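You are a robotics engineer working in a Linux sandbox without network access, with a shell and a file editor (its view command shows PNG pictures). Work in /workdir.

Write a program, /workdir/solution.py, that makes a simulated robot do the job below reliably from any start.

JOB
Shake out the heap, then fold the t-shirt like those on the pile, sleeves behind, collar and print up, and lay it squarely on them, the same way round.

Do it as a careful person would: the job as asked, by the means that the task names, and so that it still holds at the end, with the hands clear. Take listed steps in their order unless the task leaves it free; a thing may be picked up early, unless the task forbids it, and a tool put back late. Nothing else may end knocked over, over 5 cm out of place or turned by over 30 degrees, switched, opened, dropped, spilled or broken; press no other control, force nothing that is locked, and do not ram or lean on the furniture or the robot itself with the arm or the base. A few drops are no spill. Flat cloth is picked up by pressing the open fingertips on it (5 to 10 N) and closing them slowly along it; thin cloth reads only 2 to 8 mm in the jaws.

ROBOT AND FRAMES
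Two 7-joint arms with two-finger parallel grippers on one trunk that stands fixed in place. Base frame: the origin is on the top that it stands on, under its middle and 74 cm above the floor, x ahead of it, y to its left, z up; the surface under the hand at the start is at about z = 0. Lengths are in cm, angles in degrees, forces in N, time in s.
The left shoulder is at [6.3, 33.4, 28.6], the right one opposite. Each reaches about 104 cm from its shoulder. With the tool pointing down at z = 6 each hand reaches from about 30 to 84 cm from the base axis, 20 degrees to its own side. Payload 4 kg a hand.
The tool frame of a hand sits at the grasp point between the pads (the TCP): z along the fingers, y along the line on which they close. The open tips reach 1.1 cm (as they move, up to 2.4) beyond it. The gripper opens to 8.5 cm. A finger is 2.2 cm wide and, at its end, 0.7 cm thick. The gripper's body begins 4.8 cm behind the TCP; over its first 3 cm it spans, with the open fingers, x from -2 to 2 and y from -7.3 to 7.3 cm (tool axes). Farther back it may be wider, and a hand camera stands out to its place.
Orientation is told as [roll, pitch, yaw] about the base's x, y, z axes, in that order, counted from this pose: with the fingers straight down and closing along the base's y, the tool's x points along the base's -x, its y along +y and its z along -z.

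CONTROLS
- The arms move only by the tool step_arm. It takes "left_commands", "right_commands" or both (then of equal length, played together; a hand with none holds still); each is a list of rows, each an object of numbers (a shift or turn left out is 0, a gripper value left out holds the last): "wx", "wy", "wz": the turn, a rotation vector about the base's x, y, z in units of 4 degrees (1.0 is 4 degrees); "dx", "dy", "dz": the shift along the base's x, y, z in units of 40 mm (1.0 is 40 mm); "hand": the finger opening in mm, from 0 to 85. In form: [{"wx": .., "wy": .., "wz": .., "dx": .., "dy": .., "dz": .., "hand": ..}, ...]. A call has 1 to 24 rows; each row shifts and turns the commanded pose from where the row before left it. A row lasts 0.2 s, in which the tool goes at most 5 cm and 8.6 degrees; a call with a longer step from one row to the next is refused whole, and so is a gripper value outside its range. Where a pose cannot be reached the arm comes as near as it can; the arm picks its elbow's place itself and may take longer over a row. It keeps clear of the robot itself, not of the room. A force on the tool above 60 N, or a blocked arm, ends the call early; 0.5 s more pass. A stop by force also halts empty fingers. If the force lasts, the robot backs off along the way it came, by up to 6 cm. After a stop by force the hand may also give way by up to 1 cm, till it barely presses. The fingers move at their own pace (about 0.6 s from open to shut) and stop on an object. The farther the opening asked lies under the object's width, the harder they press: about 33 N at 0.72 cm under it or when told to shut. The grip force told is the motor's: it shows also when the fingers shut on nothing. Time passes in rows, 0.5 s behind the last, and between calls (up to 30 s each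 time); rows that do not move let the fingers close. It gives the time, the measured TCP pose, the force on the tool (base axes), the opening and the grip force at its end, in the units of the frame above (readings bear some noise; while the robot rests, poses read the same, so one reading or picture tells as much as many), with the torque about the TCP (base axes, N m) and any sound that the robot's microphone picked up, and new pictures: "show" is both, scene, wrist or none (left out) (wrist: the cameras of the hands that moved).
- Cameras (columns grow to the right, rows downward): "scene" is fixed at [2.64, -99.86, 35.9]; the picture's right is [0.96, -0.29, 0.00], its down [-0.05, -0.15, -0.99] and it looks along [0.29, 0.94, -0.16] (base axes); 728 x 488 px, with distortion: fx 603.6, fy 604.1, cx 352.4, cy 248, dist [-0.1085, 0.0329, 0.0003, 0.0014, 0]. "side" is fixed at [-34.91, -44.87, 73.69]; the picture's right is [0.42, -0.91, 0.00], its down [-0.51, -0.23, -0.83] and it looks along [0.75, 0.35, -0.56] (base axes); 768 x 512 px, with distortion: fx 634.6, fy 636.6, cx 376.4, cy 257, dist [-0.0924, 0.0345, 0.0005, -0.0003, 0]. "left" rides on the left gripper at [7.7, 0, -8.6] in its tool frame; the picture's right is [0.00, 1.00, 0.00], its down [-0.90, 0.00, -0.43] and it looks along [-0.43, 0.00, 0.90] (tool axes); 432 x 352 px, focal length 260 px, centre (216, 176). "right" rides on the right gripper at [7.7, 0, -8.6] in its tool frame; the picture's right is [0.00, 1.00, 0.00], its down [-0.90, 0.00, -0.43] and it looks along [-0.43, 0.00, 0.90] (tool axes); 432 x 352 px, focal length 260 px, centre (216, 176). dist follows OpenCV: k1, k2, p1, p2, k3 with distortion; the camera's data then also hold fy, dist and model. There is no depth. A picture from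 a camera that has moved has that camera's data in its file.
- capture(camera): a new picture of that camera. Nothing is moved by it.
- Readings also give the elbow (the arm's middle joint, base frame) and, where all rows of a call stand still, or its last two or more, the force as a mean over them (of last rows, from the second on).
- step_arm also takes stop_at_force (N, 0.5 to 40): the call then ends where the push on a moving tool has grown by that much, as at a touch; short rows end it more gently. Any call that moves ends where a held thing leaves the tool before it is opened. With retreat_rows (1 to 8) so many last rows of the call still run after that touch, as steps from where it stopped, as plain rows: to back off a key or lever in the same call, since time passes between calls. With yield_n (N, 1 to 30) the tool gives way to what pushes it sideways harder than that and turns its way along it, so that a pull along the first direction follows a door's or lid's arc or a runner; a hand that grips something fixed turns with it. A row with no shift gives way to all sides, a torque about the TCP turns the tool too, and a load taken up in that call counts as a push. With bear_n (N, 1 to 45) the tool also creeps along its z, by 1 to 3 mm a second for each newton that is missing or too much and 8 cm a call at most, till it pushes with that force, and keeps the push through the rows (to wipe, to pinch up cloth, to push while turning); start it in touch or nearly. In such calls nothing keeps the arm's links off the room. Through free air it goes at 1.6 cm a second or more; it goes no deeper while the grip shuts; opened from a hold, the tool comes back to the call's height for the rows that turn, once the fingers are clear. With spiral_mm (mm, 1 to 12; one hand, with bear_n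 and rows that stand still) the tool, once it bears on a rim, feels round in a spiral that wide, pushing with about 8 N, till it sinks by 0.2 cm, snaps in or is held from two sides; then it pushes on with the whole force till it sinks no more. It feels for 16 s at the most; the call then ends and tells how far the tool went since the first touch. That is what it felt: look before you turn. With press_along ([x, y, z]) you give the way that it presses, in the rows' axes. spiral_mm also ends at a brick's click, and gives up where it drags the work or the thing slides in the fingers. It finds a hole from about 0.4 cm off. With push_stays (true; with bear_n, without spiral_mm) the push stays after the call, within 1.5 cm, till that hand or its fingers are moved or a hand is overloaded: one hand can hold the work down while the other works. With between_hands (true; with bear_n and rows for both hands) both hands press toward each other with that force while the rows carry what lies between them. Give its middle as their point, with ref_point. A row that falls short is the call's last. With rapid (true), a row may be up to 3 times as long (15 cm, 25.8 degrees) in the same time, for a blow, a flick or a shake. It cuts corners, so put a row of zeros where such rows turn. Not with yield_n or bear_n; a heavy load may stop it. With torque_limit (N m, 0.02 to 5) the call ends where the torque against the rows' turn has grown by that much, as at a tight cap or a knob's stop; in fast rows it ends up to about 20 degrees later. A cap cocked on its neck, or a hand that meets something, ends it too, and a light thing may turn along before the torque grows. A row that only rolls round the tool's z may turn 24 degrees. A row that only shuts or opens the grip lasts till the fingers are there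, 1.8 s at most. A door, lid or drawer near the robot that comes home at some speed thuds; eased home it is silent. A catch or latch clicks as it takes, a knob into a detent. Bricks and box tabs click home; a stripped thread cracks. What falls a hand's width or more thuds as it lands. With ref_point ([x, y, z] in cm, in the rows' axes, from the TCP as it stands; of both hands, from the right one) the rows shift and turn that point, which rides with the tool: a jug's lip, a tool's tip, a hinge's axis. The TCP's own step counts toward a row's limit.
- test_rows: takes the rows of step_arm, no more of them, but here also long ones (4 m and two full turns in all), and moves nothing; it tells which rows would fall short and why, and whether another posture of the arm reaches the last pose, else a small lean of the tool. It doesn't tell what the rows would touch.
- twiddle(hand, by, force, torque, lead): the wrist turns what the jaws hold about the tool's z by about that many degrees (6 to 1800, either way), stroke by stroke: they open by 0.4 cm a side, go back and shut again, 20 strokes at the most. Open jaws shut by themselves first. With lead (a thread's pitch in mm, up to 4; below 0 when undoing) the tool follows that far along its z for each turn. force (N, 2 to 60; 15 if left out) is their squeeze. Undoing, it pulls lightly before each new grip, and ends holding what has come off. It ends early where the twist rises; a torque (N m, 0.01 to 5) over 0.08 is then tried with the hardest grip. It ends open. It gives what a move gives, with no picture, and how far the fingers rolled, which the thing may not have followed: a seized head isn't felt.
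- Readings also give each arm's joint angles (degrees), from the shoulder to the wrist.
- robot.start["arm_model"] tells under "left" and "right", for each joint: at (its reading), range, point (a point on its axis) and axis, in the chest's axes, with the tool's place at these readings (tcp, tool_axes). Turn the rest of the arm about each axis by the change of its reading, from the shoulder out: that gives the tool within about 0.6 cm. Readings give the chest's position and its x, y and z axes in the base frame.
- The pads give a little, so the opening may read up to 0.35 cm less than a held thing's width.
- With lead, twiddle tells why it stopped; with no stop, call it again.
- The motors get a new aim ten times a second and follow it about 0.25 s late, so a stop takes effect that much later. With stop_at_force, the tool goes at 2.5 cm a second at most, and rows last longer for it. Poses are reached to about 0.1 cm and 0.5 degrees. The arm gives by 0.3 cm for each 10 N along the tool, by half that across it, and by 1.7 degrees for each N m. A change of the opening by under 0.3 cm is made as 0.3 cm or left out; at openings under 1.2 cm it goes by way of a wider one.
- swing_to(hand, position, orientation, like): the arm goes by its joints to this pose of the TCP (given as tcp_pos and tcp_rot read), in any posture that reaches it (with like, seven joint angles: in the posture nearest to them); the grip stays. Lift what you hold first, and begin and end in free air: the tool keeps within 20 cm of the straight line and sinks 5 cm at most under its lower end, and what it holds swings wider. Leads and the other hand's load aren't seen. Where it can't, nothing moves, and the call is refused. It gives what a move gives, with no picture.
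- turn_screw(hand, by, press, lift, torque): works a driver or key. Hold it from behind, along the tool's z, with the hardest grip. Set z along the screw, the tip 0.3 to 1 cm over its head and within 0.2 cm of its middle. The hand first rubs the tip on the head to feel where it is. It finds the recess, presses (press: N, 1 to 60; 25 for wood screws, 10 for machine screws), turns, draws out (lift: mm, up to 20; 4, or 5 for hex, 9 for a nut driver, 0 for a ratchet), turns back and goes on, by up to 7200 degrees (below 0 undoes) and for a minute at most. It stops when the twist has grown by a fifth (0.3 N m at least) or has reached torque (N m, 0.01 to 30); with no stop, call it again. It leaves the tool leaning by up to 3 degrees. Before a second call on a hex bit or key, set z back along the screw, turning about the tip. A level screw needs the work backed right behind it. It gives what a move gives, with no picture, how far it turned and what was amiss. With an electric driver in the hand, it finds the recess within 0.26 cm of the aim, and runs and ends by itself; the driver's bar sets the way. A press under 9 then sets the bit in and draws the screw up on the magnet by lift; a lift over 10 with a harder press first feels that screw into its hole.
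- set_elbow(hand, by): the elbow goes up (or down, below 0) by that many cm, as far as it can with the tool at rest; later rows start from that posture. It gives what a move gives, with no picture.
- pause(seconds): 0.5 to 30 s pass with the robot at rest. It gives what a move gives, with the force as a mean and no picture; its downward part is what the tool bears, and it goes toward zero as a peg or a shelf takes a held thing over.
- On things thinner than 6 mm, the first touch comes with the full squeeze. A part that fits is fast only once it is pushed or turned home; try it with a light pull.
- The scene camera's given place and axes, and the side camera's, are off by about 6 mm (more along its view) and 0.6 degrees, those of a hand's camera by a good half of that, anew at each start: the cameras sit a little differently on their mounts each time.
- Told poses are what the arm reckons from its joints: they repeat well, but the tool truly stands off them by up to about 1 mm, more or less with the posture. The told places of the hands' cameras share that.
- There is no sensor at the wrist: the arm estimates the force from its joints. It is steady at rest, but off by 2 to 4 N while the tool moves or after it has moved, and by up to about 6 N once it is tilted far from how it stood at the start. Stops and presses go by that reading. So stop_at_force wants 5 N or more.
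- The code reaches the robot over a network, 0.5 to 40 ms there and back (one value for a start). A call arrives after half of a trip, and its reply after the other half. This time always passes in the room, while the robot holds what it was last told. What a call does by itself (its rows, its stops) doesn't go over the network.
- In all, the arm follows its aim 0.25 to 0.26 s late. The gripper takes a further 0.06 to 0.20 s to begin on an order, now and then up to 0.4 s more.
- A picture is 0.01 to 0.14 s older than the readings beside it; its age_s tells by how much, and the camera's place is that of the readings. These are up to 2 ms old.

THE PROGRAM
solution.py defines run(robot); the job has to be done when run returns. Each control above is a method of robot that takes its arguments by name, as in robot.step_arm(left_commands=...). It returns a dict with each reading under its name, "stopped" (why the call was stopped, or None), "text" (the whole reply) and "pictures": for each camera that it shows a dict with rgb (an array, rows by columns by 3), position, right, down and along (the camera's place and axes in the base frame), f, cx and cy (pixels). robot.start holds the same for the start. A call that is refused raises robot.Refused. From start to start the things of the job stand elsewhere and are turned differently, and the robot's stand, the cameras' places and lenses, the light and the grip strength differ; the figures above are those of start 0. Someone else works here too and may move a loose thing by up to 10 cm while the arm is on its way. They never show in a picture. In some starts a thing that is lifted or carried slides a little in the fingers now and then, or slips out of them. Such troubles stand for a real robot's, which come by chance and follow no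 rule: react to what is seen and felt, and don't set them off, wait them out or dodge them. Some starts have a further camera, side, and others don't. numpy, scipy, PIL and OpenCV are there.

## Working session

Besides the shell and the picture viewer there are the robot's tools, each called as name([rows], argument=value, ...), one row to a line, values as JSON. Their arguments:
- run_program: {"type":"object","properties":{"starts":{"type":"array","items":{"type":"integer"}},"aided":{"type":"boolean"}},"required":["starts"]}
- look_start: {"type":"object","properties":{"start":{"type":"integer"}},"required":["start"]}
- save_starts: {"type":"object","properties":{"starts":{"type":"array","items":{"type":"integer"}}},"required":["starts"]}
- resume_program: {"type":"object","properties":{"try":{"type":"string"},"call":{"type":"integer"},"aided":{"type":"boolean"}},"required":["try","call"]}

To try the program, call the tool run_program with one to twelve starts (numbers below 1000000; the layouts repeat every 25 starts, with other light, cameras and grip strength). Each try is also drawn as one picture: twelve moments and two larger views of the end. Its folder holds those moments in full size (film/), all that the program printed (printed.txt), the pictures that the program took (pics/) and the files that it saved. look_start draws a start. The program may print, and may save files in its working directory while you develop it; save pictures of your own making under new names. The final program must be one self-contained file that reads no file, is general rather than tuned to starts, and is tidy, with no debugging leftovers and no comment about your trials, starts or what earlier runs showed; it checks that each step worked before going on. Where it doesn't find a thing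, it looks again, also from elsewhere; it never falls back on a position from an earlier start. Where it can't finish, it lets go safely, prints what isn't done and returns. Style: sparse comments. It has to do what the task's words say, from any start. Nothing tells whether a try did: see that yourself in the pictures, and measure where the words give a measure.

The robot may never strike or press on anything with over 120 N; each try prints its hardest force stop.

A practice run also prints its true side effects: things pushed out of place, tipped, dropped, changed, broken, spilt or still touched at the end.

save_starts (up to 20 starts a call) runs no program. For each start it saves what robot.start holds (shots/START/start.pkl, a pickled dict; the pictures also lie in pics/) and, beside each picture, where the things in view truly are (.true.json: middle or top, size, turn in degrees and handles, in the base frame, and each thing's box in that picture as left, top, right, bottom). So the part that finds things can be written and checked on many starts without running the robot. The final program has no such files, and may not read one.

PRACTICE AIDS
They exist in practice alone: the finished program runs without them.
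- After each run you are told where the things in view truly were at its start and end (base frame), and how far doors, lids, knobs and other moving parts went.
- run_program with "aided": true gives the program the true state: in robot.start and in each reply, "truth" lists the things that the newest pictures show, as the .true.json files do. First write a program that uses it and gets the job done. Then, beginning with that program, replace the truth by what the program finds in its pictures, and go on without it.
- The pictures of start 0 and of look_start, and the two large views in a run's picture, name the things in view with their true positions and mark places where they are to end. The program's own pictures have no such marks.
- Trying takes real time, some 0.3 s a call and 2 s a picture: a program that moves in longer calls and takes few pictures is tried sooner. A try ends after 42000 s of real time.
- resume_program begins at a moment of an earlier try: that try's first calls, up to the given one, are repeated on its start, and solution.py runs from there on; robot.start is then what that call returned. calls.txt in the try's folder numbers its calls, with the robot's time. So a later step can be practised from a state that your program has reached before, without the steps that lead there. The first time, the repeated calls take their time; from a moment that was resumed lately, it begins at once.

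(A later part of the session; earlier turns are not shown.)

```bash
cd /workdir && cat src/a_core.py src/b_motion.py
```

```text
"""Shake out a t-shirt, fold it and lay it on the pile. Lengths in cm, angles in degrees, base frame."""
import contextlib
import itertools

import cv2
import numpy as np
from scipy import linalg, ndimage, optimize
from scipy.spatial import distance
from scipy.spatial.transform import Rotation

HANDS = ("left", "right")
OTHER = {"left": "right", "right": "left"}
UP = np.array([0.0, 0.0, 1.0])
DOWN_POSE = np.diag([-1.0, 1.0, -1.0])
CAMERA_AT = np.array([7.7, 0.0, -8.6])
CAMERA_AXES = np.array([[0.0, 1.0, 0.0], [-0.903, 0.0, -0.43], [-0.43, 0.0, 0.903]])  # right, down, along
CEILING = 78.5  # underside of the wall cupboard, less a margin
TABLE_SIZE = (80.0, 120.0)


class Trouble(Exception):
    """A step did not work; look again and choose anew."""


class NoWay(Trouble):
    """The arms cannot get to where they are wanted."""


# ---------------------------------------------------------------- geometry

def unit(v):
    v = np.asarray(v, float)
    return v / max(np.linalg.norm(v), 1e-9)


def heading(angle):
    return np.array([np.cos(np.radians(angle)), np.sin(np.radians(angle))])


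def bearing(v):
    return float(np.degrees(np.arctan2(v[1], v[0])))


def wrap(angle):
    return (angle + 180.0) % 360.0 - 180.0


def across(v):
    return np.array([-v[1], v[0]])


def at(xy, z):
    return np.array([xy[0], xy[1], z], float)


def about(axis, angle):
    """Rotation matrices about axis 1 (y) or 2 (z) for an array of angles in radians."""
    i, j = ((2, 0), (0, 1))[axis - 1]
    m = np.zeros(np.shape(angle) + (3, 3))
    m[..., axis, axis] = 1
    m[..., i, i] = m[..., j, j] = np.cos(angle)
    m[..., j, i] = np.sin(angle)
    m[..., i, j] = -m[..., j, i]
    return m


def pose(xy, z, yaw, lean=(0.0, 0.0)):
    """A hand pose: the TCP, the bearing of the camera's side, and how far the hand leans toward x and y."""
    return np.array([xy[0], xy[1], z, yaw, lean[0], lean[1]], float)


def tool_axes(poses):
    poses = np.atleast_2d(poses)
    tip = np.stack([-poses[:, 5], poses[:, 4], 0 * poses[:, 4]], 1)
    return (Rotation.from_rotvec(tip, degrees=True).as_matrix()
            @ about(2, np.radians(poses[:, 3])) @ np.diag([1.0, -1.0, -1.0]))


def poses_of(points, axes):
    back = -axes[:, :, 2]
    slope = np.hypot(back[:, 0], back[:, 1])
    lean = back[:, :2] * (np.degrees(np.arctan2(slope, back[:, 2])) / np.maximum(slope, 1e-9))[:, None]
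    upright = Rotation.from_rotvec(np.c_[lean[:, 1], -lean[:, 0], 0 * slope], degrees=True).as_matrix() @ axes
    yaw = np.degrees(np.unwrap(np.arctan2(upright[:, 1, 0], upright[:, 0, 0])))
    return np.c_[points, yaw, lean]


def in_rows(ways, step=4.8, turn=8.2):
    """Cuts ways (hand -> equally many poses) into equally many steps, each short enough for a row."""
    ways = {h: np.asarray(w, float) for h, w in ways.items()}
    cost = 1e-6
    for way in ways.values():
        d = np.diff(way, axis=0)
        lean = np.linalg.norm(way[:, 4:], axis=1)
        spin = np.linalg.norm(d[:, 3:], axis=1) * (1 + np.maximum(lean[1:], lean[:-1]) / 230)
        cost = np.maximum(cost, np.maximum(np.linalg.norm(d[:, :3], axis=1) / step, spin / turn))
    knots = np.r_[0, np.cumsum(cost)]
    t = np.linspace(0, knots[-1], int(np.ceil(knots[-1])) + 1)
    return {h: np.stack([np.interp(t, knots, c) for c in w.T], 1) for h, w in ways.items()}


def jump(angles):
    return np.abs(np.diff(angles, axis=0)).max(initial=0)


def from_segments(points, rods):
    """The distance of points from the nearest of some rods (end, end, radius)."""
    flat = np.reshape(points, (-1, 3)).T.astype("f4")
    a, b, radius = (np.array(c, "f4") for c in zip(*rods))
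    length = np.linalg.norm(b - a, axis=1)[:, None]
    way = (b - a) / length
    t = way @ flat - (way * a).sum(1)[:, None]
    squares = (flat * flat).sum(0) - 2 * a @ flat + (a * a).sum(1)[:, None] - t * t + (t - np.clip(t, 0, length)) ** 2
    return (np.sqrt(np.abs(squares)) - radius[:, None]).min(0).reshape(np.shape(points)[:-1])


class Frame:
    """A place and a bearing on the table; u runs along the bearing, v to its left."""

    def __init__(self, centre, angle):
        self.centre, self.angle = np.array(centre[:2], float), float(angle)
        self.u, self.v = heading(angle), heading(angle + 90)

    def world(self, uv):
        return self.centre + np.asarray(uv, float) @ np.array([self.u, self.v])

    def carry(self, poses):
        """Hand poses that are given in this frame, in the base frame."""
        leans = self.world(poses[..., 4:]) - self.centre
        return np.concatenate([self.world(poses[..., :2]), poses[..., 2:4] + [0, self.angle], leans], -1)

    def local(self, xy):
        return (np.asarray(xy, float)[..., :2] - self.centre) @ np.array([self.u, self.v]).T


class Table(Frame):
    """u points at the wall; the origin is the far left corner."""

    def from_wall(self, points):
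        return -self.local(points)[..., 0]

    def inside(self, points):
        uv = self.local(points)
        return np.minimum(-uv, uv + TABLE_SIZE).min(-1)


# ---------------------------------------------------------------- the arms

class Arm:
    """Elbow-up kinematics of one arm and a model of its bulk as balls."""

    HAND = np.array([[0, 0, -31, 5], [0, 0, -25, 4.6], [0, 0, -19, 4.2], [0, 0, -14, 4.2], [0, 0, -9, 4.2],
                     [7.7, 0, -9, 2.2], [5.5, 2.6, -14, 2.6], [5.5, -2.6, -14, 2.6], [-5, 0, -9, 2.2],
                     [0, 4.6, -6, 2.4], [0, -4.6, -6, 2.4], [0, 1.5, -1, 1.6], [0, -1.5, -1, 1.6]], float)
    UPPER, FORE = np.array([0.3, 0.55, 0.8, 1.0]), np.array([0.25, 0.5, 0.75])
    RADII = np.r_[5.5, 5.5, 6, 6.5, 5.5, 5, 4.6, HAND[:, 3]]
    LIMITS = np.array([[-170, -120, 5, -170, -114, -168], [170, 120, 143.5, 170, 114, 168]], float)

    def __init__(self, start, hand):
        model = start["arm_model"][hand]
        points = np.array(model["point"]) + start["chest position"]
        self.model, self.points = model, np.vstack([points, np.add(model["tcp"], start["chest position"])])
        self.shoulder = at(points[0], points[1][2])
        self.upper = np.linalg.norm(points[3] - points[1])
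        self.fore = np.linalg.norm(points[5] - points[3])
        self.tool = np.linalg.norm(np.array(model["tcp"]) - model["point"][5])

    def joints(self, poses):
        """Swing, shoulder, elbow and the three wrist angles, with the axes of the tool."""
        poses = np.atleast_2d(poses)
        axes = tool_axes(poses)
        v = poses[:, :3] - self.tool * axes[:, :, 2] - self.shoulder
        inward = -0.6 * np.sign(self.shoulder[1])
        swing = (np.arctan2(v[:, 1], v[:, 0]) - inward + np.pi) % (2 * np.pi) + inward - np.pi
        bend = ((v ** 2).sum(1) - self.upper ** 2 - self.fore ** 2) / (2 * self.upper * self.fore)
        elbow = np.arccos(np.clip(bend, -1, 1))
        lift = (np.arctan2(np.hypot(v[:, 0], v[:, 1]), v[:, 2])
                - np.arctan2(self.fore * np.sin(elbow), self.upper + self.fore * np.cos(elbow)))
        m = np.swapaxes(about(2, swing) @ about(1, lift + elbow), 1, 2) @ axes * [-1, -1, 1]
        s = np.where(m[:, 0, 2] < 0, -1, 1)
        wrist = (np.arctan2(s * m[:, 1, 2], s * m[:, 0, 2]), s * np.arccos(np.clip(m[:, 2, 2], -1, 1)),
                 np.arctan2(s * m[:, 2, 1], -s * m[:, 2, 0]))
        return np.degrees(np.stack([swing, lift, elbow, *wrist], 1)), axes

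    def poses(self, q):
        q = np.radians(q)
        upper = about(2, q[:, 0]) @ about(1, q[:, 1])
        fore = upper @ about(1, q[:, 2])
        axes = fore @ about(2, q[:, 3]) @ about(1, q[:, 4]) @ about(2, q[:, 5]) * [-1, -1, 1]
        tcp = self.shoulder + self.upper * upper[:, :, 2] + self.fore * fore[:, :, 2] + self.tool * axes[:, :, 2]
        return poses_of(tcp, axes)

    def chain(self, readings):
        """The places of the seven joints and the TCP, the joints' axes and the tool's axes at these readings."""
        axes = np.array(self.model["axis"])
        turns = Rotation.from_rotvec(axes * np.subtract(readings, self.model["at"])[:, None], degrees=True).as_matrix()
        turns = np.array(list(itertools.accumulate(turns, np.matmul)))
        links = np.einsum("nij,nj->ni", turns, np.diff(self.points, axis=0))
        return (np.cumsum(np.vstack([self.points[0], links]), 0), np.einsum("nij,nj->ni", turns, axes),
                turns[-1] @ np.transpose(self.model["tool_axes"]))

    def drift(self, readings, way):
        """The upper arm's roll and the elbow's real place along a way: the arm follows it with the least turning."""
        q, rolls, elbows = np.array(readings, float), [], []
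        for target, target_axes in zip(way[:, :3], tool_axes(way)):
            for _ in range(3):
                points, axes, tool = self.chain(q)
                rates = np.c_[np.cross(axes, points[-1] - points[:-1]) / 100, axes]
                error = np.r_[(target - points[-1]) / 100, Rotation.from_matrix(target_axes @ tool.T).as_rotvec()]
                q += np.degrees(rates @ np.linalg.solve(rates.T @ rates + 1e-4 * np.eye(6), error))
            rolls.append(abs(q[2]))
            elbows.append(points[3])
        return np.array(rolls), np.array(elbows)

    def upright(self, hand_pose):
        """The seven readings with which the elbow stands in the upright plane."""
        (q,), side = self.joints(hand_pose)[0], np.sign(self.shoulder[1])
        return np.array([-side * q[0], q[1], 0, q[2], side * q[3], q[4], side * q[5]])

    def balls(self, elbows, tcps, axes):
        hand = tcps[:, None] + np.swapaxes(axes @ self.HAND[:, :3].T, 1, 2)
        upper = self.shoulder + self.UPPER[:, None] * (elbows - self.shoulder)[:, None]
        fore = elbows[:, None] + self.FORE[:, None] * (hand[:, 0] - elbows)[:, None]
        return np.concatenate([upper, fore, hand], 1)

    def body(self, poses):
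        """The balls' centres and the joints' slack, counted so that it compares with a clearance in cm."""
        poses = np.atleast_2d(poses)
        q, axes = self.joints(poses)
        r = np.radians(q)
        balls = self.balls(self.shoulder + self.upper * (about(2, r[:, 0]) @ about(1, r[:, 1]))[:, :, 2], poses[:, :3], axes)
        wrist = balls[:, 7] - self.shoulder
        slack = np.minimum(q - self.LIMITS[0], self.LIMITS[1] - q) * 0.6
        stretch = self.upper + self.fore - 1.0 - np.linalg.norm(wrist, axis=1)
        bent = np.maximum(0.6 * (q[:, 4] - 5), -1)  # a straight wrist may flip, so it is a last resort
        return balls, np.c_[slack, stretch, bent, np.hypot(wrist[:, 0], wrist[:, 1]) - 8], q


class Room:
    """Knows how much room the arms have."""

    FIXED = [((0, 0, 11), (-15.5, 0, 72), 2.0), ((-15.5, 0, 72), (-15.5, 0, 110), 3.0),
             ((-8, 0, 10.5), (5, 0, 10.5), 3.0), ((0, 0, 0), (0, 0, 4), 4.8)]
    GAP = 2.5

    def __init__(self, start, table):
        self.arms = {h: Arm(start, h) for h in HANDS}
        self.bases = {h: (at(arm.shoulder, 0), arm.shoulder, 6.0) for h, arm in self.arms.items()}
        self.table, self.pile = table, None

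    def clearance(self, hand, balls):
        """The room that each ball has to spare, without regard to the other arm."""
        radii, z, uv = Arm.RADII, balls[..., 2], self.table.local(balls.reshape(-1, 3)).reshape(len(balls), -1, 2)
        gaps = np.minimum(-uv[..., 0], from_segments(balls, self.FIXED + [self.bases[OTHER[hand]]]))
        gaps[:, 8:] = np.minimum(gaps[:, 8:], from_segments(balls[:, 8:], [self.bases[hand]]))
        gaps = np.minimum(gaps - self.GAP, uv[..., 1] + TABLE_SIZE[1] + 5) - radii
        return np.minimum(gaps, 3 * np.minimum(CEILING - radii - z, z - np.where(radii > 2, radii + 0.5, -99)))

    def gaps(self, hand, poses):
        """The clearances and the joints' slack at each pose; also the balls and joints."""
        balls, slack, q = self.arms[hand].body(poses)
        return np.c_[self.clearance(hand, balls), slack], balls, q

    def alone(self, hand, poses):
        """The least of the gaps at each pose; also the balls and joints."""
        gaps, balls, q = self.gaps(hand, poses)
        return gaps.min(1), balls, q

    def around(self, points):
        """How far points are from the wall, the mast and the arms' bases."""
        return np.minimum(self.table.from_wall(points), from_segments(points, self.FIXED + list(self.bases.values())))

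    def passage(self, *ends):
        """The middle of a way; if an end lies behind the mast, the gap between the mast and the right arm."""
        behind = any(x < 0 and y > -30 for x, y in ends)
        return self.arms["right"].shoulder[:2] / 2 if behind else np.mean(ends, 0)

    def apart(self, a, b):
        """The room between each set of balls of one arm and each of the other."""
        gaps = distance.cdist(np.swapaxes(a, 0, 1).reshape(-1, 3), np.swapaxes(b, 0, 1).reshape(-1, 3))
        gaps = (gaps.reshape(len(Arm.RADII), -1) - Arm.RADII[:, None]).min(0).reshape(len(a), -1, len(b))
        return (gaps - Arm.RADII[:, None]).min(1) - self.GAP

    def beside(self, hand, balls, others):
        """The least room of an arm's balls at each step, with the other arm at rest or moving in step."""
        gaps = self.apart(balls, others)
        return np.minimum(self.clearance(hand, balls).min(1), gaps[:, 0] if len(others) == 1 else gaps.diagonal())

    def spare(self, ways):
        """The least room along ways (hand -> poses, or one pose for a hand at rest)."""
        least, balls = 99.0, []
        for hand, way in ways.items():
            room, b, q = self.alone(hand, way)
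            balls.append(b)
            if len(room) > 1:
                least = min(least, room.min())
            if jump(q) > 45:
                return -50.0
        if len(balls) == 2:
            gaps = self.apart(*balls)
            least = min(least, (gaps if 1 in gaps.shape else gaps.diagonal()).min())
        return least


class Rig:
    """Moves the arms and keeps their newest readings."""

    def __init__(self, robot, room):
        self.robot, self.room, self.state = robot, room, robot.start
        self.random = np.random.default_rng(0)

    def now(self, hand):
        axes = Rotation.from_euler("xyz", self.state[hand + "_tcp_rot"], degrees=True).as_matrix() @ DOWN_POSE
        return poses_of(np.array([self.state[hand + "_tcp_pos"]]), axes[None])[0]

    def width(self, hand):
        return self.state[hand + "_width"]

    def holds(self, hand):
        return 0.06 < self.width(hand) < 4.5 and self.state[hand + "_finger_force"] > 3

    def picture(self, camera):
        return self.robot.capture(camera=camera)["pictures"][camera]

    def settle(self):
        self.state = self.robot.pause(seconds=0.5)

    def play(self, rows, **options):
        """Gives why the rows were stopped, or None."""
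        self.state = self.robot.step_arm(**{h + "_commands": r for h, r in rows.items()}, **options)
        return self.state["stopped"]

    @staticmethod
    def rows(way, opening=None):
        axes = tool_axes(way)
        turns = Rotation.from_matrix(axes[1:] @ np.swapaxes(axes[:-1], 1, 2)).as_rotvec(degrees=True)
        steps = np.c_[np.diff(way[:, :3], axis=0), turns] / 4
        rows = [dict(zip(("dx", "dy", "dz", "wx", "wy", "wz"), map(float, s))) for s in steps]
        if opening is not None:
            rows[0]["hand"] = opening
        return rows

    def from_here(self, hand, way):
        way = np.atleast_2d(np.array(way, float))
        here = self.now(hand)
        here[3] = way[0, 3] + wrap(here[3] - way[0, 3])
        return np.vstack([here, way])

    def safe_rows(self, hand, ways):
        """For how many rows the elbow's drift neither winds the arm up nor takes it too near to something."""
        arm, way, room = self.room.arms[hand], ways[hand], self.room
        rolls, elbows = arm.drift(self.state[hand + "_joint angles"], way)
        others = room.arms[OTHER[hand]].body(ways.get(OTHER[hand], self.now(OTHER[hand])))[0]
        planned = arm.body(way)[0]
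        gaps = room.beside(hand, arm.balls(elbows, way[:, :3], tool_axes(way)), others)
        off = np.linalg.norm(elbows - planned[:, 3], axis=1)
        near = (gaps < np.minimum(room.beside(hand, planned, others) - 1.2, 0.5)) & (np.gradient(gaps) < 0)
        return np.argmax(np.r_[(near & (off > 2.5))[1:] | (rolls[1:] > max(40, rolls[0] + 15)), True])

    def follow(self, ways, step=4.8, opening=None, tries=3):
        """Leads the hands along their ways together, also on past a slip, and checks that they got there."""
        ways = in_rows({h: self.from_here(h, w) for h, w in ways.items()}, step)
        done, count = 0, len(next(iter(ways.values()))) - 1
        while done < count:
            size = int(np.ceil((count - done) / np.ceil((count - done) / 24)))
            part = {h: w[done:done + size + 1] for h, w in ways.items()}
            for hand in ways:
                if self.safe_rows(hand, part) < size:
                    self.raise_elbow(hand, 12)
            size = max(min(self.safe_rows(hand, part) for hand in ways), 1)
            stopped = self.play({h: self.rows(w[:size + 1], opening) for h, w in part.items()})
            if stopped:
                self.settle()
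                if "left the tool" not in stopped:
                    raise Trouble(stopped)
            off = np.max([np.linalg.norm(w[:size + 1, :3] - self.now(h)[:3], axis=1) for h, w in part.items()], 0)
            if stopped or off[-1] > 1.5:
                if not tries:
                    raise NoWay("a hand fell short")
                for hand in HANDS:
                    self.raise_elbow(hand, 12)
                rest = {h: w[min(done + off.argmin() + 1, count):] for h, w in ways.items()}
                return self.follow(rest, step, opening, tries - 1)
            done += size

    def can_follow(self, ways):
        """Asks the robot whether it would get along these ways."""
        reply = self.robot.test_rows(**{h + "_commands": self.rows(self.from_here(h, w)) for h, w in ways.items()})
        return not any("fall short" in key for key in reply)

    def route(self, hand, start, goal, other, floor=16.0):
        """A free way for one hand while the other rests, or None. Knots in joint space are bent till it is free."""
        room, arm = self.room, self.room.arms[hand]
        resting = room.alone(OTHER[hand], other)[1]

        def gaps(way):
            spare, balls, q = room.alone(hand, way)
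            return np.minimum(spare, room.apart(balls, resting)[:, 0]), q

        ends = gaps(np.array([start, goal]))[0]
        if ends[1] < -1.8:
            return None
        need = min(0.0, ends.min() - 0.4)
        raised = [p + [0, 0, max(floor - p[2], 0), 0, 0, 0] for p in (start, goal)]
        for i, p in enumerate((start, goal)):
            if gaps(raised[i][None])[0][0] < need:
                raised[i] = p
        first, last = arm.joints(np.array(raised))[0]
        lowest = min(floor, raised[0][2], raised[1][2]) - 2

        def judge(vias):
            knots = np.vstack([first, vias, last])
            middle = arm.poses(np.vstack([np.linspace(a, b, 10) for a, b in zip(knots, knots[1:])]))
            way = np.vstack([start, middle, goal])
            way[:, 3] = np.unwrap(way[:, 3], period=360)
            way = in_rows({hand: way})[hand]
            gap, q = gaps(way)
            least = min(gap.min(), middle[:, 2].min() - lowest, 45 - jump(q))
            return 20 * min(least - need, 0) - (np.maximum(2 - gap, 0) ** 1.5).sum() - 0.3 * len(way), least, way, vias

        best = judge(np.linspace(first, last, 5)[1:-1])
        for attempt in range(400):
            if best[1] > (np.clip(ends.min() - 0.1, 0.5, 1.5) if attempt < 80 else need):
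                break
            bend = np.outer(self.random.choice([0, 0.5, 1], 3), self.random.normal(size=6) * (self.random.random(6) < 0.5))
            vias = best[3] + bend * [25, 15, 20, 10, 15, 40] * self.random.choice([0.3, 1])
            best = max(best, judge(np.clip(vias, Arm.LIMITS[0] + 2, Arm.LIMITS[1] - 2)), key=lambda c: c[0])
        return best[2] if best[1] >= need else None

    def travel(self, goals, opening=None):
        """Takes empty hands to their goals, one after the other."""
        for hand in HANDS:
            self.unwind(hand)
        for detour in (False, True):
            for order in itertools.permutations(goals):
                legs = [(h, self.rest(h)) for h in HANDS] * detour + [(h, goals[h]) for h in order]
                for legs in (legs, legs[1::-1] + legs[2:])[:1 + detour]:
                    place, ways = {h: self.now(h) for h in HANDS}, []
                    for hand, goal in legs:
                        ways.append(self.route(hand, place[hand], goal, place[OTHER[hand]]))
                        place[hand] = goal
                        if ways[-1] is None:
                            break
                    else:
                        with contextlib.suppress(NoWay):
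                            for (hand, _), way in zip(legs, ways):
                                self.follow({hand: way[1:]}, opening=opening)
                                self.raise_elbow(hand)
                            return
        raise NoWay("no free way for the arms")

    def sweep(self, hand, steps):
        """For steps of the seven joints: the TCP, the tool's axes and the least room."""
        arm, other = self.room.arms[hand], self.room.arms[OTHER[hand]]
        points, _, axes = map(np.array, zip(*map(arm.chain, steps)))
        elbow = other.chain(self.state[OTHER[hand] + "_joint angles"])[0][3:4]
        others = other.balls(elbow, self.now(OTHER[hand])[None, :3], tool_axes(self.now(OTHER[hand])))
        return points[:, 7], axes, self.room.beside(hand, arm.balls(points[:, 3], points[:, 7], axes), others)

    def swing(self, hand, tcp, axes, like):
        angles = Rotation.from_matrix(axes @ DOWN_POSE).as_euler("xyz", degrees=True)
        self.state = self.robot.swing_to(hand=hand, position=tcp.tolist(), orientation=angles.tolist(), like=like.tolist())

    def raise_elbow(self, hand, least=20):
        """Brings the elbow back into the upright plane that the plans count on, if a joint is off by so much."""
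        readings, here = self.state[hand + "_joint angles"], self.now(hand)
        like = self.room.arms[hand].upright(here)
        if np.abs(like - readings).max() < least:
            return
        tcps, _, gaps = self.sweep(hand, np.linspace(readings, like, 15))
        wander = np.linalg.norm(tcps - np.linspace(tcps[0], tcps[-1], 15), axis=1).max()
        if wander < min(here[2] - 9, 1.0 if self.holds(hand) else 15) and gaps.min() > min(gaps[0], gaps[-1], 1) - 1:
            with contextlib.suppress(self.robot.Refused):
                return self.swing(hand, here[:3], tool_axes(here)[0], like)
        with contextlib.suppress(self.robot.Refused):
            self.state = self.robot.set_elbow(hand=hand, by=20)

    def unwind(self, hand):
        """If an arm has wound itself up, takes it to its rest by its joints, in short swings."""
        arm, first = self.room.arms[hand], np.array(self.state[hand + "_joint angles"])
        if np.abs(arm.upright(self.now(hand)) - first).max() < 70 or self.holds(hand):
            return
        last = arm.upright(self.rest(hand, self.now(OTHER[hand])))
        for attempt in range(400):
            via = first + (last - first) * self.random.random(7) + self.random.normal(0, attempt / 15, 7)
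            via = np.clip(via, *np.transpose(arm.model["range"]) * 0.97)
            steps = np.vstack([np.linspace(a, b, int(jump([a, b]) / 12) + 2)[:-1] for a, b in ((first, via), (via, last))] + [last])
            tcps, axes, gaps = self.sweep(hand, steps)
            if gaps.min() > min(gaps[0], 1) - 0.5 and tcps[:, 2].min() > min(tcps[0, 2] - 0.5, 16):
                with contextlib.suppress(self.robot.Refused):
                    for i in np.arange(len(steps) - 1, 0, -2)[::-1]:
                        self.swing(hand, tcps[i], axes[i], steps[i])
                return

    def rest(self, hand, avoid=None):
        """A pose beside the working place, clear of the wall and of the other arm's way."""
        base = self.room.arms[hand].shoulder[:2]
        bearings = np.arange(45, -100, -7) * (1 if hand == "left" else -1)
        poses = np.array([pose(base + 27 * heading(a), z, a) for a in bearings for z in (30, 38)])
        room, balls, _ = self.room.alone(hand, poses)
        if avoid is not None:
            room = np.minimum(room, self.room.apart(balls, self.room.alone(OTHER[hand], avoid)[1]).min(1) - 1)
        return poses[np.argmax(room >= min(2.0, room.max()))]

    def bring(self, ways, opening):
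        """Takes the hands to the beginnings of their ways; a hand that has none goes aside."""
        goals = {h: np.atleast_2d(w)[0] for h, w in ways.items()}
        for hand in set(HANDS) - set(ways):
            goals[hand] = self.rest(hand, np.atleast_2d(ways[OTHER[hand]]))
        self.travel({h: g for h, g in goals.items() if h in ways or np.linalg.norm(self.now(h)[:3] - g[:3]) > 2}, opening)
```

```bash
cd /workdir && cat src/d_shape.py src/e_look.py src/f_plan.py
```

```text
# ---------------------------------------------------------------- the shirt's outline

HALF_LENGTH, HALF_WIDTH = 21.7, 16.0
ARMPIT, SHOULDER, NECK = (4.1, 16.0), (18.1, 13.5), (21.7, 5.2)
PATTERN = [(-HALF_LENGTH, HALF_WIDTH), ARMPIT, (4.1, 21.0), (10.5, 24.5), SHOULDER, NECK, (19.8, 0.0)]


def mirrored(points):
    points = np.array(points, float)
    return np.vstack([points, points[::-1] * [1, -1]])


def along(points, step=1.0):
    points = np.array(points, float)
    knots = np.r_[0, np.cumsum(np.linalg.norm(np.diff(points, axis=0), axis=1))]
    t = np.linspace(0, knots[-1], int(knots[-1] / step) + 2)
    return np.stack([np.interp(t, knots, c) for c in points.T], 1)


class Shape:
    """A patch of cloth on a chart. Its outline runs counter-clockwise in steps of half a cm."""

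    def __init__(self, chart, mask):
        self.chart, self.mask = chart, ndimage.binary_fill_holes(mask)
        self.centre, self.area = chart.middle(self.mask), chart.area(self.mask)
        self.sun = chart.sun & self.mask
        depth = ndimage.distance_transform_edt(self.mask) - ndimage.distance_transform_edt(~self.mask)
        self.depth = ndimage.gaussian_filter((depth - 0.5 * np.sign(depth)) * chart.CELL, 1.0).astype("f4")
        rim = max(cv2.findContours(self.mask.astype("u1"), cv2.RETR_EXTERNAL, cv2.CHAIN_APPROX_NONE)[0], key=len)
        rim = ndimage.gaussian_filter1d(chart.place(rim[:, 0, ::-1]), 1.5, axis=0, mode="wrap")
        rim = rim if cv2.contourArea(rim.astype("f4"), True) > 0 else rim[::-1]
        self.outline = along(np.vstack([rim, rim[0]]), 0.5)[:-1]

    def inside(self, xy):
        """How far points lie inside the outline."""
        return self.chart.read(self.depth, np.atleast_2d(xy))

    def inset(self, point, direction, depth):
        """The place that lies so deep inside the edge which is met on going from the point in that direction."""
        line = point + np.arange(-5, 8, 0.1)[:, None] * direction
        within = self.inside(line) > 0
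        edges = np.flatnonzero(within[:-1] & ~within[1:])
        if not len(edges):
            raise Trouble("the cloth has no edge where one is expected")
        return line[edges[np.abs(edges - 50).argmin()]] + (0.05 - depth) * direction

    def has_moved(self, view, pile):
        """Whether a close view shows table where cloth was, or cloth where none was."""
        chart, eye = Chart([view], self.chart.table, self.chart.z), view.pic["position"]
        near = (np.linalg.norm(chart.xy - eye[:2], axis=-1) < 17) & (chart.count > 0) & ~chart.behind(pile)
        near &= rays(view.pic, np.dstack([chart.xy, np.zeros(near.shape)]))[1] < 0.06  # above the fingers
        xy = chart.xy[near & chart.cloth]
        deepest = np.max([self.inside(xy + (eye[:2] - xy) * z / eye[2]) for z in (0, 2, 4, 6, 9)], 0)
        return chart.area(near & ~chart.cloth & (self.depth > 2.2)) > 8 or chart.area(deepest < -2.2) > 15

    def corners(self, least=40):
        """The places along the outline where it turns outward, and by how much."""
        z = self.outline @ [1, 1j]
        turn = np.degrees(np.angle((np.roll(z, -7) - z) / (z - np.roll(z, 7))))
        peaks = np.flatnonzero((turn >= ndimage.maximum_filter1d(turn, 9, mode="wrap")) & (turn > least))
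        return peaks, turn

    def stitching(self, edge):
        """How plainly a dark seam runs inside a stretch of the outline."""
        inward = across(unit(edge[-1] - edge[0]))
        points = edge[:, None] + np.arange(0.25, 3.5, 0.125)[:, None] * inward
        best = 0.0
        for layer in self.chart.layers:
            shade = self.chart.read(layer[..., 2], points)
            dips = np.minimum(shade[:, :-10], shade[:, 10:]) - shade[:, 5:-5]
            dips = dips[np.isfinite(dips).all(1)]
            if len(dips) > len(edge) / 3:
                dips = ndimage.maximum_filter1d(ndimage.uniform_filter1d(dips, 7, axis=0), 3, axis=1)
                best = max(best, np.percentile(dips, 30, axis=0).max())
        return best

    def hems(self):
        """Edges that may be the hem, the likeliest first: a cost, a frame whose u points inward, the width."""
        peaks, turn = self.corners()
        found = []
        for i, j in itertools.permutations(peaks, 2):
            edge = np.roll(self.outline, -i, axis=0)[:(j - i) % len(self.outline) + 1]
            width = np.linalg.norm(edge[-1] - edge[0])
            if not (25 < width < 35 and len(edge) < 2.5 * width):
                continue
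            frame = Frame((edge[0] + edge[-1]) / 2, bearing(edge[-1] - edge[0]) + 90)
            bow = np.abs(frame.local(edge)[:, 0]).max()
            cost = (abs(width - 31) / 2 + bow / 2 + (abs(turn[i] - 75) + abs(turn[j] - 75)) / 60
                    + 2.5 * max(0, 1 - self.stitching(edge[4:-4]) / 0.04))
            found.append((cost, frame, width))
        return sorted(found, key=lambda f: f[0])

    def tip(self, index, depth=2.3):
        """A place to pinch just inside a corner."""
        corner = self.outline[index]
        near = self.chart.xy[self.mask]
        return corner + depth * unit(near[np.linalg.norm(near - corner, axis=1) < 4].mean(0) - corner)

    def fit(self, frame, points):
        """Moves the frame till the points (u, v) lie on the outline."""
        def placed(x):
            return Frame(frame.world(x[:2]), frame.angle + 3 * x[2])

        def off(x):
            return self.inside(placed(x).world(points)).astype(float)

        def slopes(x):
            return np.stack([(off(x + d) - off(x - d)) / 0.2 for d in 0.1 * np.eye(3)], 1)

        x = np.zeros(3)
        for scale in (2.0, 0.4):
            x = optimize.least_squares(off, x, slopes, loss="cauchy", f_scale=scale, max_nfev=25).x
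        return placed(x)

    def beyond(self, frame, polygon):
        """How far the cloth sticks out of a polygon (u, v)."""
        polygon = np.array(polygon, "f4")
        return max(-cv2.pointPolygonTest(polygon, (float(u), float(v)), True) for u, v in frame.local(self.outline))


class Spread:
    """How well an outline agrees with a flat shirt that has the given sides (1, -1) folded in to half a width."""

    def __init__(self, shape, guess, folded, half):
        edges, tops, limits, self.folded = [], [], [], folded
        for side in (1, -1):
            if side in folded:
                edge, top = [(-18, half - 1.2), (17, half)], [(20.3, half - 1)]
                limit = [(-HALF_LENGTH, half), (0, half), (7, half + 6), (14, half + 6), (20, half)]
            else:
                edge, top, limit = [(-18, HALF_WIDTH), (1, HALF_WIDTH)], [SHOULDER], PATTERN[:-2]
            edges.append(along(edge) * [1, side])
            tops.append(along(top + PATTERN[-2:], 0.5) * [1, side])
            limits.append((np.array(limit + PATTERN[-2:]) * [1, side])[::side])
        self.frame = shape.fit(guess, np.vstack(edges + tops))
        self.sides = {s: shape.inside(self.frame.world(e)) for s, e in zip((1, -1), edges)}
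        top = shape.inside(self.frame.world(np.vstack(tops)))
        self.hem = shape.inside(self.frame.world(along([(-HALF_LENGTH, 2 - half), (-HALF_LENGTH, half - 2)])))
        self.beyond = shape.beyond(self.frame, np.vstack(limits))
        off = np.concatenate([*self.sides.values(), top])
        self.misfit, self.missing = np.minimum(np.abs(off), 2.5).mean(), -off.min()
        self.good = (self.misfit < 0.65 + 0.15 * len(folded) and self.missing < 2.0 + 0.6 * len(folded)
                     and self.beyond < 2.5 and self.hem.min() > -3.5)


class Eyes:
    """Takes the hand cameras to where they see something."""

    def __init__(self, rig):
        self.rig, self.room, self.station = rig, rig.room, None

    def view(self, camera):
        poses = {h: self.rig.now(h) for h in HANDS}
        return View(self.rig.picture(camera), self.room, poses, camera if camera in HANDS else None)

    def stations(self, hand, points, height, slant):
        """Poses that see the points, those first whose line of sight has the slant asked for."""
        leans = range(-36, 37, 6)
        options = np.array(list(itertools.product(range(0, 360, 15), leans, leans, (0, 6, 12), (-0.33, -0.22, -0.1))))
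        poses = np.c_[np.zeros((len(options), 3)), options[:, :3]]
        axes, target = tool_axes(poses), (points.min(0) + points.max(0)) / 2
        sight = np.einsum("nij,nj->ni", axes, CAMERA_AXES[2] + options[:, 4:] * CAMERA_AXES[1])
        sight /= np.linalg.norm(sight, axis=1)[:, None]
        eye = target + sight * ((height - options[:, 3] - target[2]) / np.minimum(sight[:, 2], -0.1))[:, None]
        poses[:, :3] = eye - axes @ CAMERA_AT
        x, y, z = np.einsum("kj,nij,npi->knp", CAMERA_AXES, axes, points - eye[:, None], optimize=True)
        x, y = x / z, y / z
        missed = (np.abs(x) > 0.8) | (y < -0.65) | behind_fingers(x, y)
        cost = 40 * np.linalg.norm(sight[:, :2] - slant, axis=1) + 0.3 * options[:, 3] + 45 * missed.mean(1)
        near = np.argsort(cost)[:4000]
        poses, cost = poses[near], cost[near]
        room, _, q = self.room.alone(hand, poses)
        present = self.room.arms[hand].joints(self.rig.now(hand))[0]
        cost += 0.02 * np.abs(q - present).max(1) + 0.08 * np.abs(q[:, 3]) + 2 * np.maximum(3 - room, 0)
        order = [i for i in np.argsort(cost) if room[i] > 0.5 and abs(q[i, 3]) < 60]
        return [(cost[i], hand, poses[i]) for i in order[:40:8]]

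    def look_at(self, points, height=57.0, slant=(0.0, 0.0), hands=HANDS):
        options = [s for h in hands for s in self.stations(h, np.atleast_2d(points), height, slant)]
        for _, hand, station in sorted(options, key=lambda s: s[0]):
            with contextlib.suppress(Trouble):
                return self.look_from(hand, station)
        raise Trouble("no place to look from")

    def look_from(self, hand, station):
        self.rig.bring({hand: station}, 85)
        self.rig.settle()
        self.station = hand, station
        return self.view(hand)

    def pile_at(self, near):
        """Looks at a place from three sides and measures the pile, if it is there."""
        hand = min(HANDS, key=lambda h: np.linalg.norm(near - self.room.arms[h].shoulder[:2]))
        views = [self.look_at(at(near, 4), 48, hands=[hand])]
        chart = Chart(views, self.room.table, 4.0)
        parts = [b for b in chart.blobs(chart.cloth, 60) if np.linalg.norm(chart.middle(b) - near) < 20]
        if not parts or chart.area(parts[0] & chart.sun) < 15:
            return None
        near = chart.middle(parts[0])
        if np.linalg.norm(views[0].pic["position"][:2] - near) > 7:
            views = [self.look_at(at(near, 4), 48, hands=[hand])]
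        return read_pile(views + self.beside(hand, near), self.room.table, near)

    def beside(self, hand, near):
        """Two more views from either side. The hand only shifts, so that errors in the camera's aim cancel out."""
        rig, here = self.rig, self.rig.now(hand)
        pairs = [here + np.outer((1, -1), np.r_[far * heading(here[3] + 90 + turn), 0, 0, 0, 0]) + [0, 0, rise, 0, 0, 0]
                 for far in (11, 7, 4) for turn in (0, 25, -25, 50, -50) for rise in (0, -6, 5)]
        for pair in pairs:
            if self.room.spare({**in_rows({hand: [here, *pair]}), OTHER[hand]: rig.now(OTHER[hand])}) > -0.5:
                views = []
                for station in pair:
                    rig.follow({hand: station})
                    rig.settle()
                    views.append(self.view(hand))
                return views
        return [self.look_at(at(near, 4), 42, s * heading(here[3] + 90), [hand]) for s in (-0.3, 0.3)]

    def search(self, inspect, ignore=None):
        """Inspects the teal things in sight, then the parts of the table that aren't, till something is found."""
        table, tried = self.room.table, []
        views = [self.view(camera) for camera in self.rig.robot.start["pictures"]]
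        for _ in range(10):
            chart = Chart(views, table, 3.0)
            wanted = chart.on_table & (ignore.distance(chart.xy) > 0 if ignore else True)
            parts = sorted(chart.blobs(chart.cloth & wanted, 30), key=lambda b: 0 if ignore else -(b & chart.sun).sum())
            places = [chart.middle(b) for b in parts]
            unseen = ndimage.distance_transform_edt((chart.count == 0) & wanted) * chart.CELL
            if unseen.max() > 4:
                places.append(chart.place(np.unravel_index(unseen.argmax(), unseen.shape)))
            places += [table.world([-u, -v]) for v in (60, 100, 20) for u in (60, 25)]
            near = next((p for p in places if all(np.linalg.norm(p - t) > 10 for t in tried)), None)
            if near is None:
                break
            tried.append(near)
            try:
                found = inspect(near)
            except Trouble:
                continue
            if found:
                return found
            views += [self.view(h) for h in HANDS]
        return None

    def shirt_at(self, places, z=0.4):
        """The outline of the loose shirt at about these places, from as many views as it takes to see all round it."""
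        places, pile = np.atleast_2d(places), self.room.pile
        near, views = places.mean(0), []
        height = np.clip(28 + 1.2 * np.linalg.norm(places - near, axis=1).max(), 46, 57)
        for slant in ((0, 0), (0, 0), (0, 0.25), (0, -0.25), (0.25, 0)):
            views.append(self.look_at(np.c_[places, np.zeros(len(places))], height, slant))
            chart = Chart(views, self.room.table, z)
            parts = chart.blobs(chart.cloth & ~chart.behind(pile), 40)
            parts = [b for b in parts if pile.distance(chart.middle(b)) > 3 or np.linalg.norm(chart.middle(b) - near) < 10]
            if not parts:
                return None
            unseen = ndimage.binary_dilation(parts[0], iterations=2) & (chart.count == 0) & chart.on_table
            if unseen.sum() < 25:
                break
            places = chart.xy[ndimage.binary_dilation(unseen, iterations=12)]
            places = places[::len(places) // 20]
        return Shape(chart, parts[0])

    def confirm(self, shape, hands):
        """Checks from close by that the cloth still lies as it did."""
        if any(shape.has_moved(self.view(hand), self.room.pile) for hand in hands):
            raise Trouble("the shirt has been moved")


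class Survey:
    """The pile from above each of its four sides: how far the cloth reaches there, and where the print is.

    A later survey looks from the same stations, so that errors in the cameras' aim cancel out.
    """

    def __init__(self, eyes, pile, earlier=None):
        self.pile, self.stations, self.reach, views = pile, [], [], []
        for k, out in enumerate((pile.u, pile.v, -pile.u, -pile.v)):
            rim = [at(pile.centre + far * out + aside * across(out), 4) for far in (-3, 15) for aside in (-11, 0, 11)]
            views.append(eyes.look_from(*earlier.stations[k]) if earlier else eyes.look_at(rim, 46, -0.1 * out))
            self.stations.append(eyes.station)
            chart = Chart(views[-1:], eyes.room.table, 4.0)
            parts = [chart.xy[b] for b in chart.blobs(chart.cloth, 20) if pile.distance(chart.xy[b]).min() < -3]
            self.reach.append(max([np.sort((xy - pile.centre) @ out)[-8] for xy in parts], default=0))
        self.sun = locate_sun(views, eyes.room.table, pile.centre)

    def change(self, earlier):
        """How much farther the cloth reaches at each side, and how the print has shifted (u, v, z)."""
        shift = np.full(3, np.inf)
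        if self.sun is not None and earlier.sun is not None:
            shift = np.r_[self.pile.local(self.sun) - self.pile.local(earlier.sun), self.sun[2] - earlier.sun[2]]
        return np.maximum(np.subtract(self.reach, earlier.reach), 0), shift


# ---------------------------------------------------------------- planning

PINCH_Z = 2.7
HOVER = 10.0
EASE = 1.5


def lifted(poses, by):
    return np.asarray(poses) + [0, 0, by, 0, 0, 0]


def track(frame, closing, *points):
    """Poses from points (u, v, z, lean toward the closing bearing) of a frame; closing counts from its u."""
    points = np.array([np.r_[p, 0][:4] for p in points], float)
    angle = frame.angle + closing
    return np.c_[frame.world(points[:, :2]), points[:, 2], np.full(len(points), angle + 90),
                 points[:, 3:] * heading(angle)]


def held_line(*stations):
    """Two tracks from stations (middle, bearing that the cloth faces, width, height) of a line between the hands."""
    return [np.array([pose(middle + side * width / 2 * heading(angle + 90), z, angle + 90)
                      for middle, angle, width, z in stations]) for side in (1, -1)]


def arc(frame, closing, start, end, rise, low=PINCH_Z, lean=0.0):
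    """A track that turns a point of the cloth over, from start to end (u, v)."""
    start, end = np.array(start, float), np.array(end, float)
    turn = np.radians([0, 30, 60, 90, 120, 150, 180])
    share = (1 - np.cos(turn)) / 2
    return track(frame, closing, *[(*(start + s * (end - start)), PINCH_Z + rise * np.sin(t) + s * (low - PINCH_Z), lean * s)
                                   for s, t in zip(share, turn)])


class Planner:
    """Chooses the hands for one or two tracks, and how they turn and lean along them."""

    LEANS = np.array(list(itertools.product((-30, -15, 0, 15, 30), (-45, -30, -15, 0, 15, 30, 45))), float)

    def __init__(self, room):
        self.room = room

    @staticmethod
    def shortage(room):
        return np.maximum(2.5 - room, 0) ** 2 + 60 * np.maximum(-room, 0) + 30 * (room < 0) + 300 * (room < -0.7)

    def leaned(self, hand, poses, turn, pinched, leans=LEANS):
        """Each pose with each lean: poses, costs, balls, joints. Both fingertips must be level where they pinch."""
        poses = np.repeat(poses[..., None, :], len(leans), -2)
        poses[..., 3] += turn
        side = np.moveaxis(heading(poses[..., 3]), 0, -1)
        poses[..., 4:] += leans[:, :1] * side + leans[:, 1:] * side[..., ::-1] * [-1, 1]
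        room, balls, q = self.room.alone(hand, poses.reshape(-1, 6))
        cost = (self.shortage(room) + (q[:, 3] / 45) ** 2).reshape(poses.shape[:-1]) + leans ** 2 @ [1 / 350, 1 / 1100]
        if pinched:
            cost[..., 0, :] += 1e3 * (leans[:, 1] != 0) + (leans[:, 0] / 15) ** 2
        return poses, cost, balls.reshape(*cost.shape, -1, 3), q.reshape(*cost.shape, 6)

    def rough(self, tracks):
        """A quick cost for each of many pairs of tracks."""
        cost = [np.min([self.leaned(h, tracks, turn, False, self.LEANS[3::7])[1].min(-1).sum(-1) for turn in (0, 180)], 0)
                for h in HANDS]
        return (cost[0] + cost[1][:, ::-1]).min(1)

    def changes(self, q):
        """What it costs to go from each lean to each, for every step of a track with these joint angles."""
        change = ((self.LEANS[:, None] - self.LEANS) ** 2).sum(-1) / 300
        roll = q[:-1, :, None, 3] - q[1:, None, :, 3]  # the arm would rather swing its elbow than roll its forearm
        return np.where(change > 3.1, 1e4, change) + (roll / 7) ** 2

    @staticmethod
    def smoothest(cost, changes):
        """The cheapest sequence of leans; cost has an axis for the steps and one for each hand."""
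        totals = [cost[0]]
        for k, step in enumerate(cost[1:]):
            total = totals[-1]
            for change in changes:
                total = (np.moveaxis(total, 0, -1)[..., None] + change[k]).min(-2)
            totals.append(total + step)
        path, extra = [], 0
        for k, total in reversed(list(enumerate(totals))):
            path.append(np.unravel_index((total + extra).argmin(), total.shape))
            extra = sum(np.ix_(*[change[k - 1][:, i] for change, i in zip(changes, path[-1])]))
        return totals[-1].min(), np.transpose(path[::-1])

    def plan(self, tracks, hands=None, turns=(0, 20, -20), held=None, pinched=False):
        """Gives the cost and the ways (hand -> poses), which are None if there is no room.

        With held (hand -> pose) the tracks go on from a grip that is already closed.
        """
        tracks = [np.vstack([lifted(t[0], 0 if held else HOVER), t, lifted(t[-1], HOVER * (t[-1, 2] < 15))]) for t in tracks]
        choices = []
        for order in [hands] if hands else itertools.permutations(HANDS, len(tracks)):
            options = []
            for hand, way in zip(order, tracks):
                options.append([])
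                for angle in [wrap(held[hand][3] - way[0, 3])] if held else [t + flip for t in turns for flip in (0, 180)]:
                    poses, cost, balls, q = self.leaned(hand, way, angle, pinched or not held)
                    options[-1].append((hand, poses, cost + (0 if held else (wrap(2 * angle) / 30) ** 2), balls, q))
            choices += [(sum(o[2].min(1).sum() for o in choice), choice) for choice in itertools.product(*options)]
        best = (900, None)
        for least, choice in sorted(choices, key=lambda c: c[0]):
            if least >= min(best[0], 400):
                break
            order, poses, costs, balls, joints = zip(*choice)
            cost = costs[0].copy() if len(order) == 1 else self.paired(costs, balls, best[0])
            if cost is None:
                continue
            cost[1] += cost[0]
            cost[-2] += cost[-1]
            total, picks = self.smoothest(cost[1:-1], [self.changes(q[1:-1]) for q in joints])
            ways = {h: p[1 + np.arange(len(i)), i] for h, p, i in zip(order, poses, picks)}
            whole = {h: np.vstack([lifted(w[0], 0 if held else HOVER), w]) for h, w in ways.items()}
            if total < best[0] and self.room.spare(in_rows(whole)) > -1.2:
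                best = (total, ways)
        return best if best[1] else (np.inf, None)

    def paired(self, costs, balls, most):
        """The costs of two hands' leans together, or None as soon as they are bound to exceed the most."""
        cost = costs[0][:, :, None] + costs[1][:, None]
        for k, (i, j) in enumerate(zip(costs[0] < 300, costs[1] < 300)):
            if not (i.any() and j.any()):
                return None
            cost[k][np.ix_(i, j)] += self.shortage(self.room.apart(balls[0][k, i], balls[1][k, j]))
            if cost[k].min() > 300 or cost.min((1, 2)).sum() >= most:
                return None
        return cost
```

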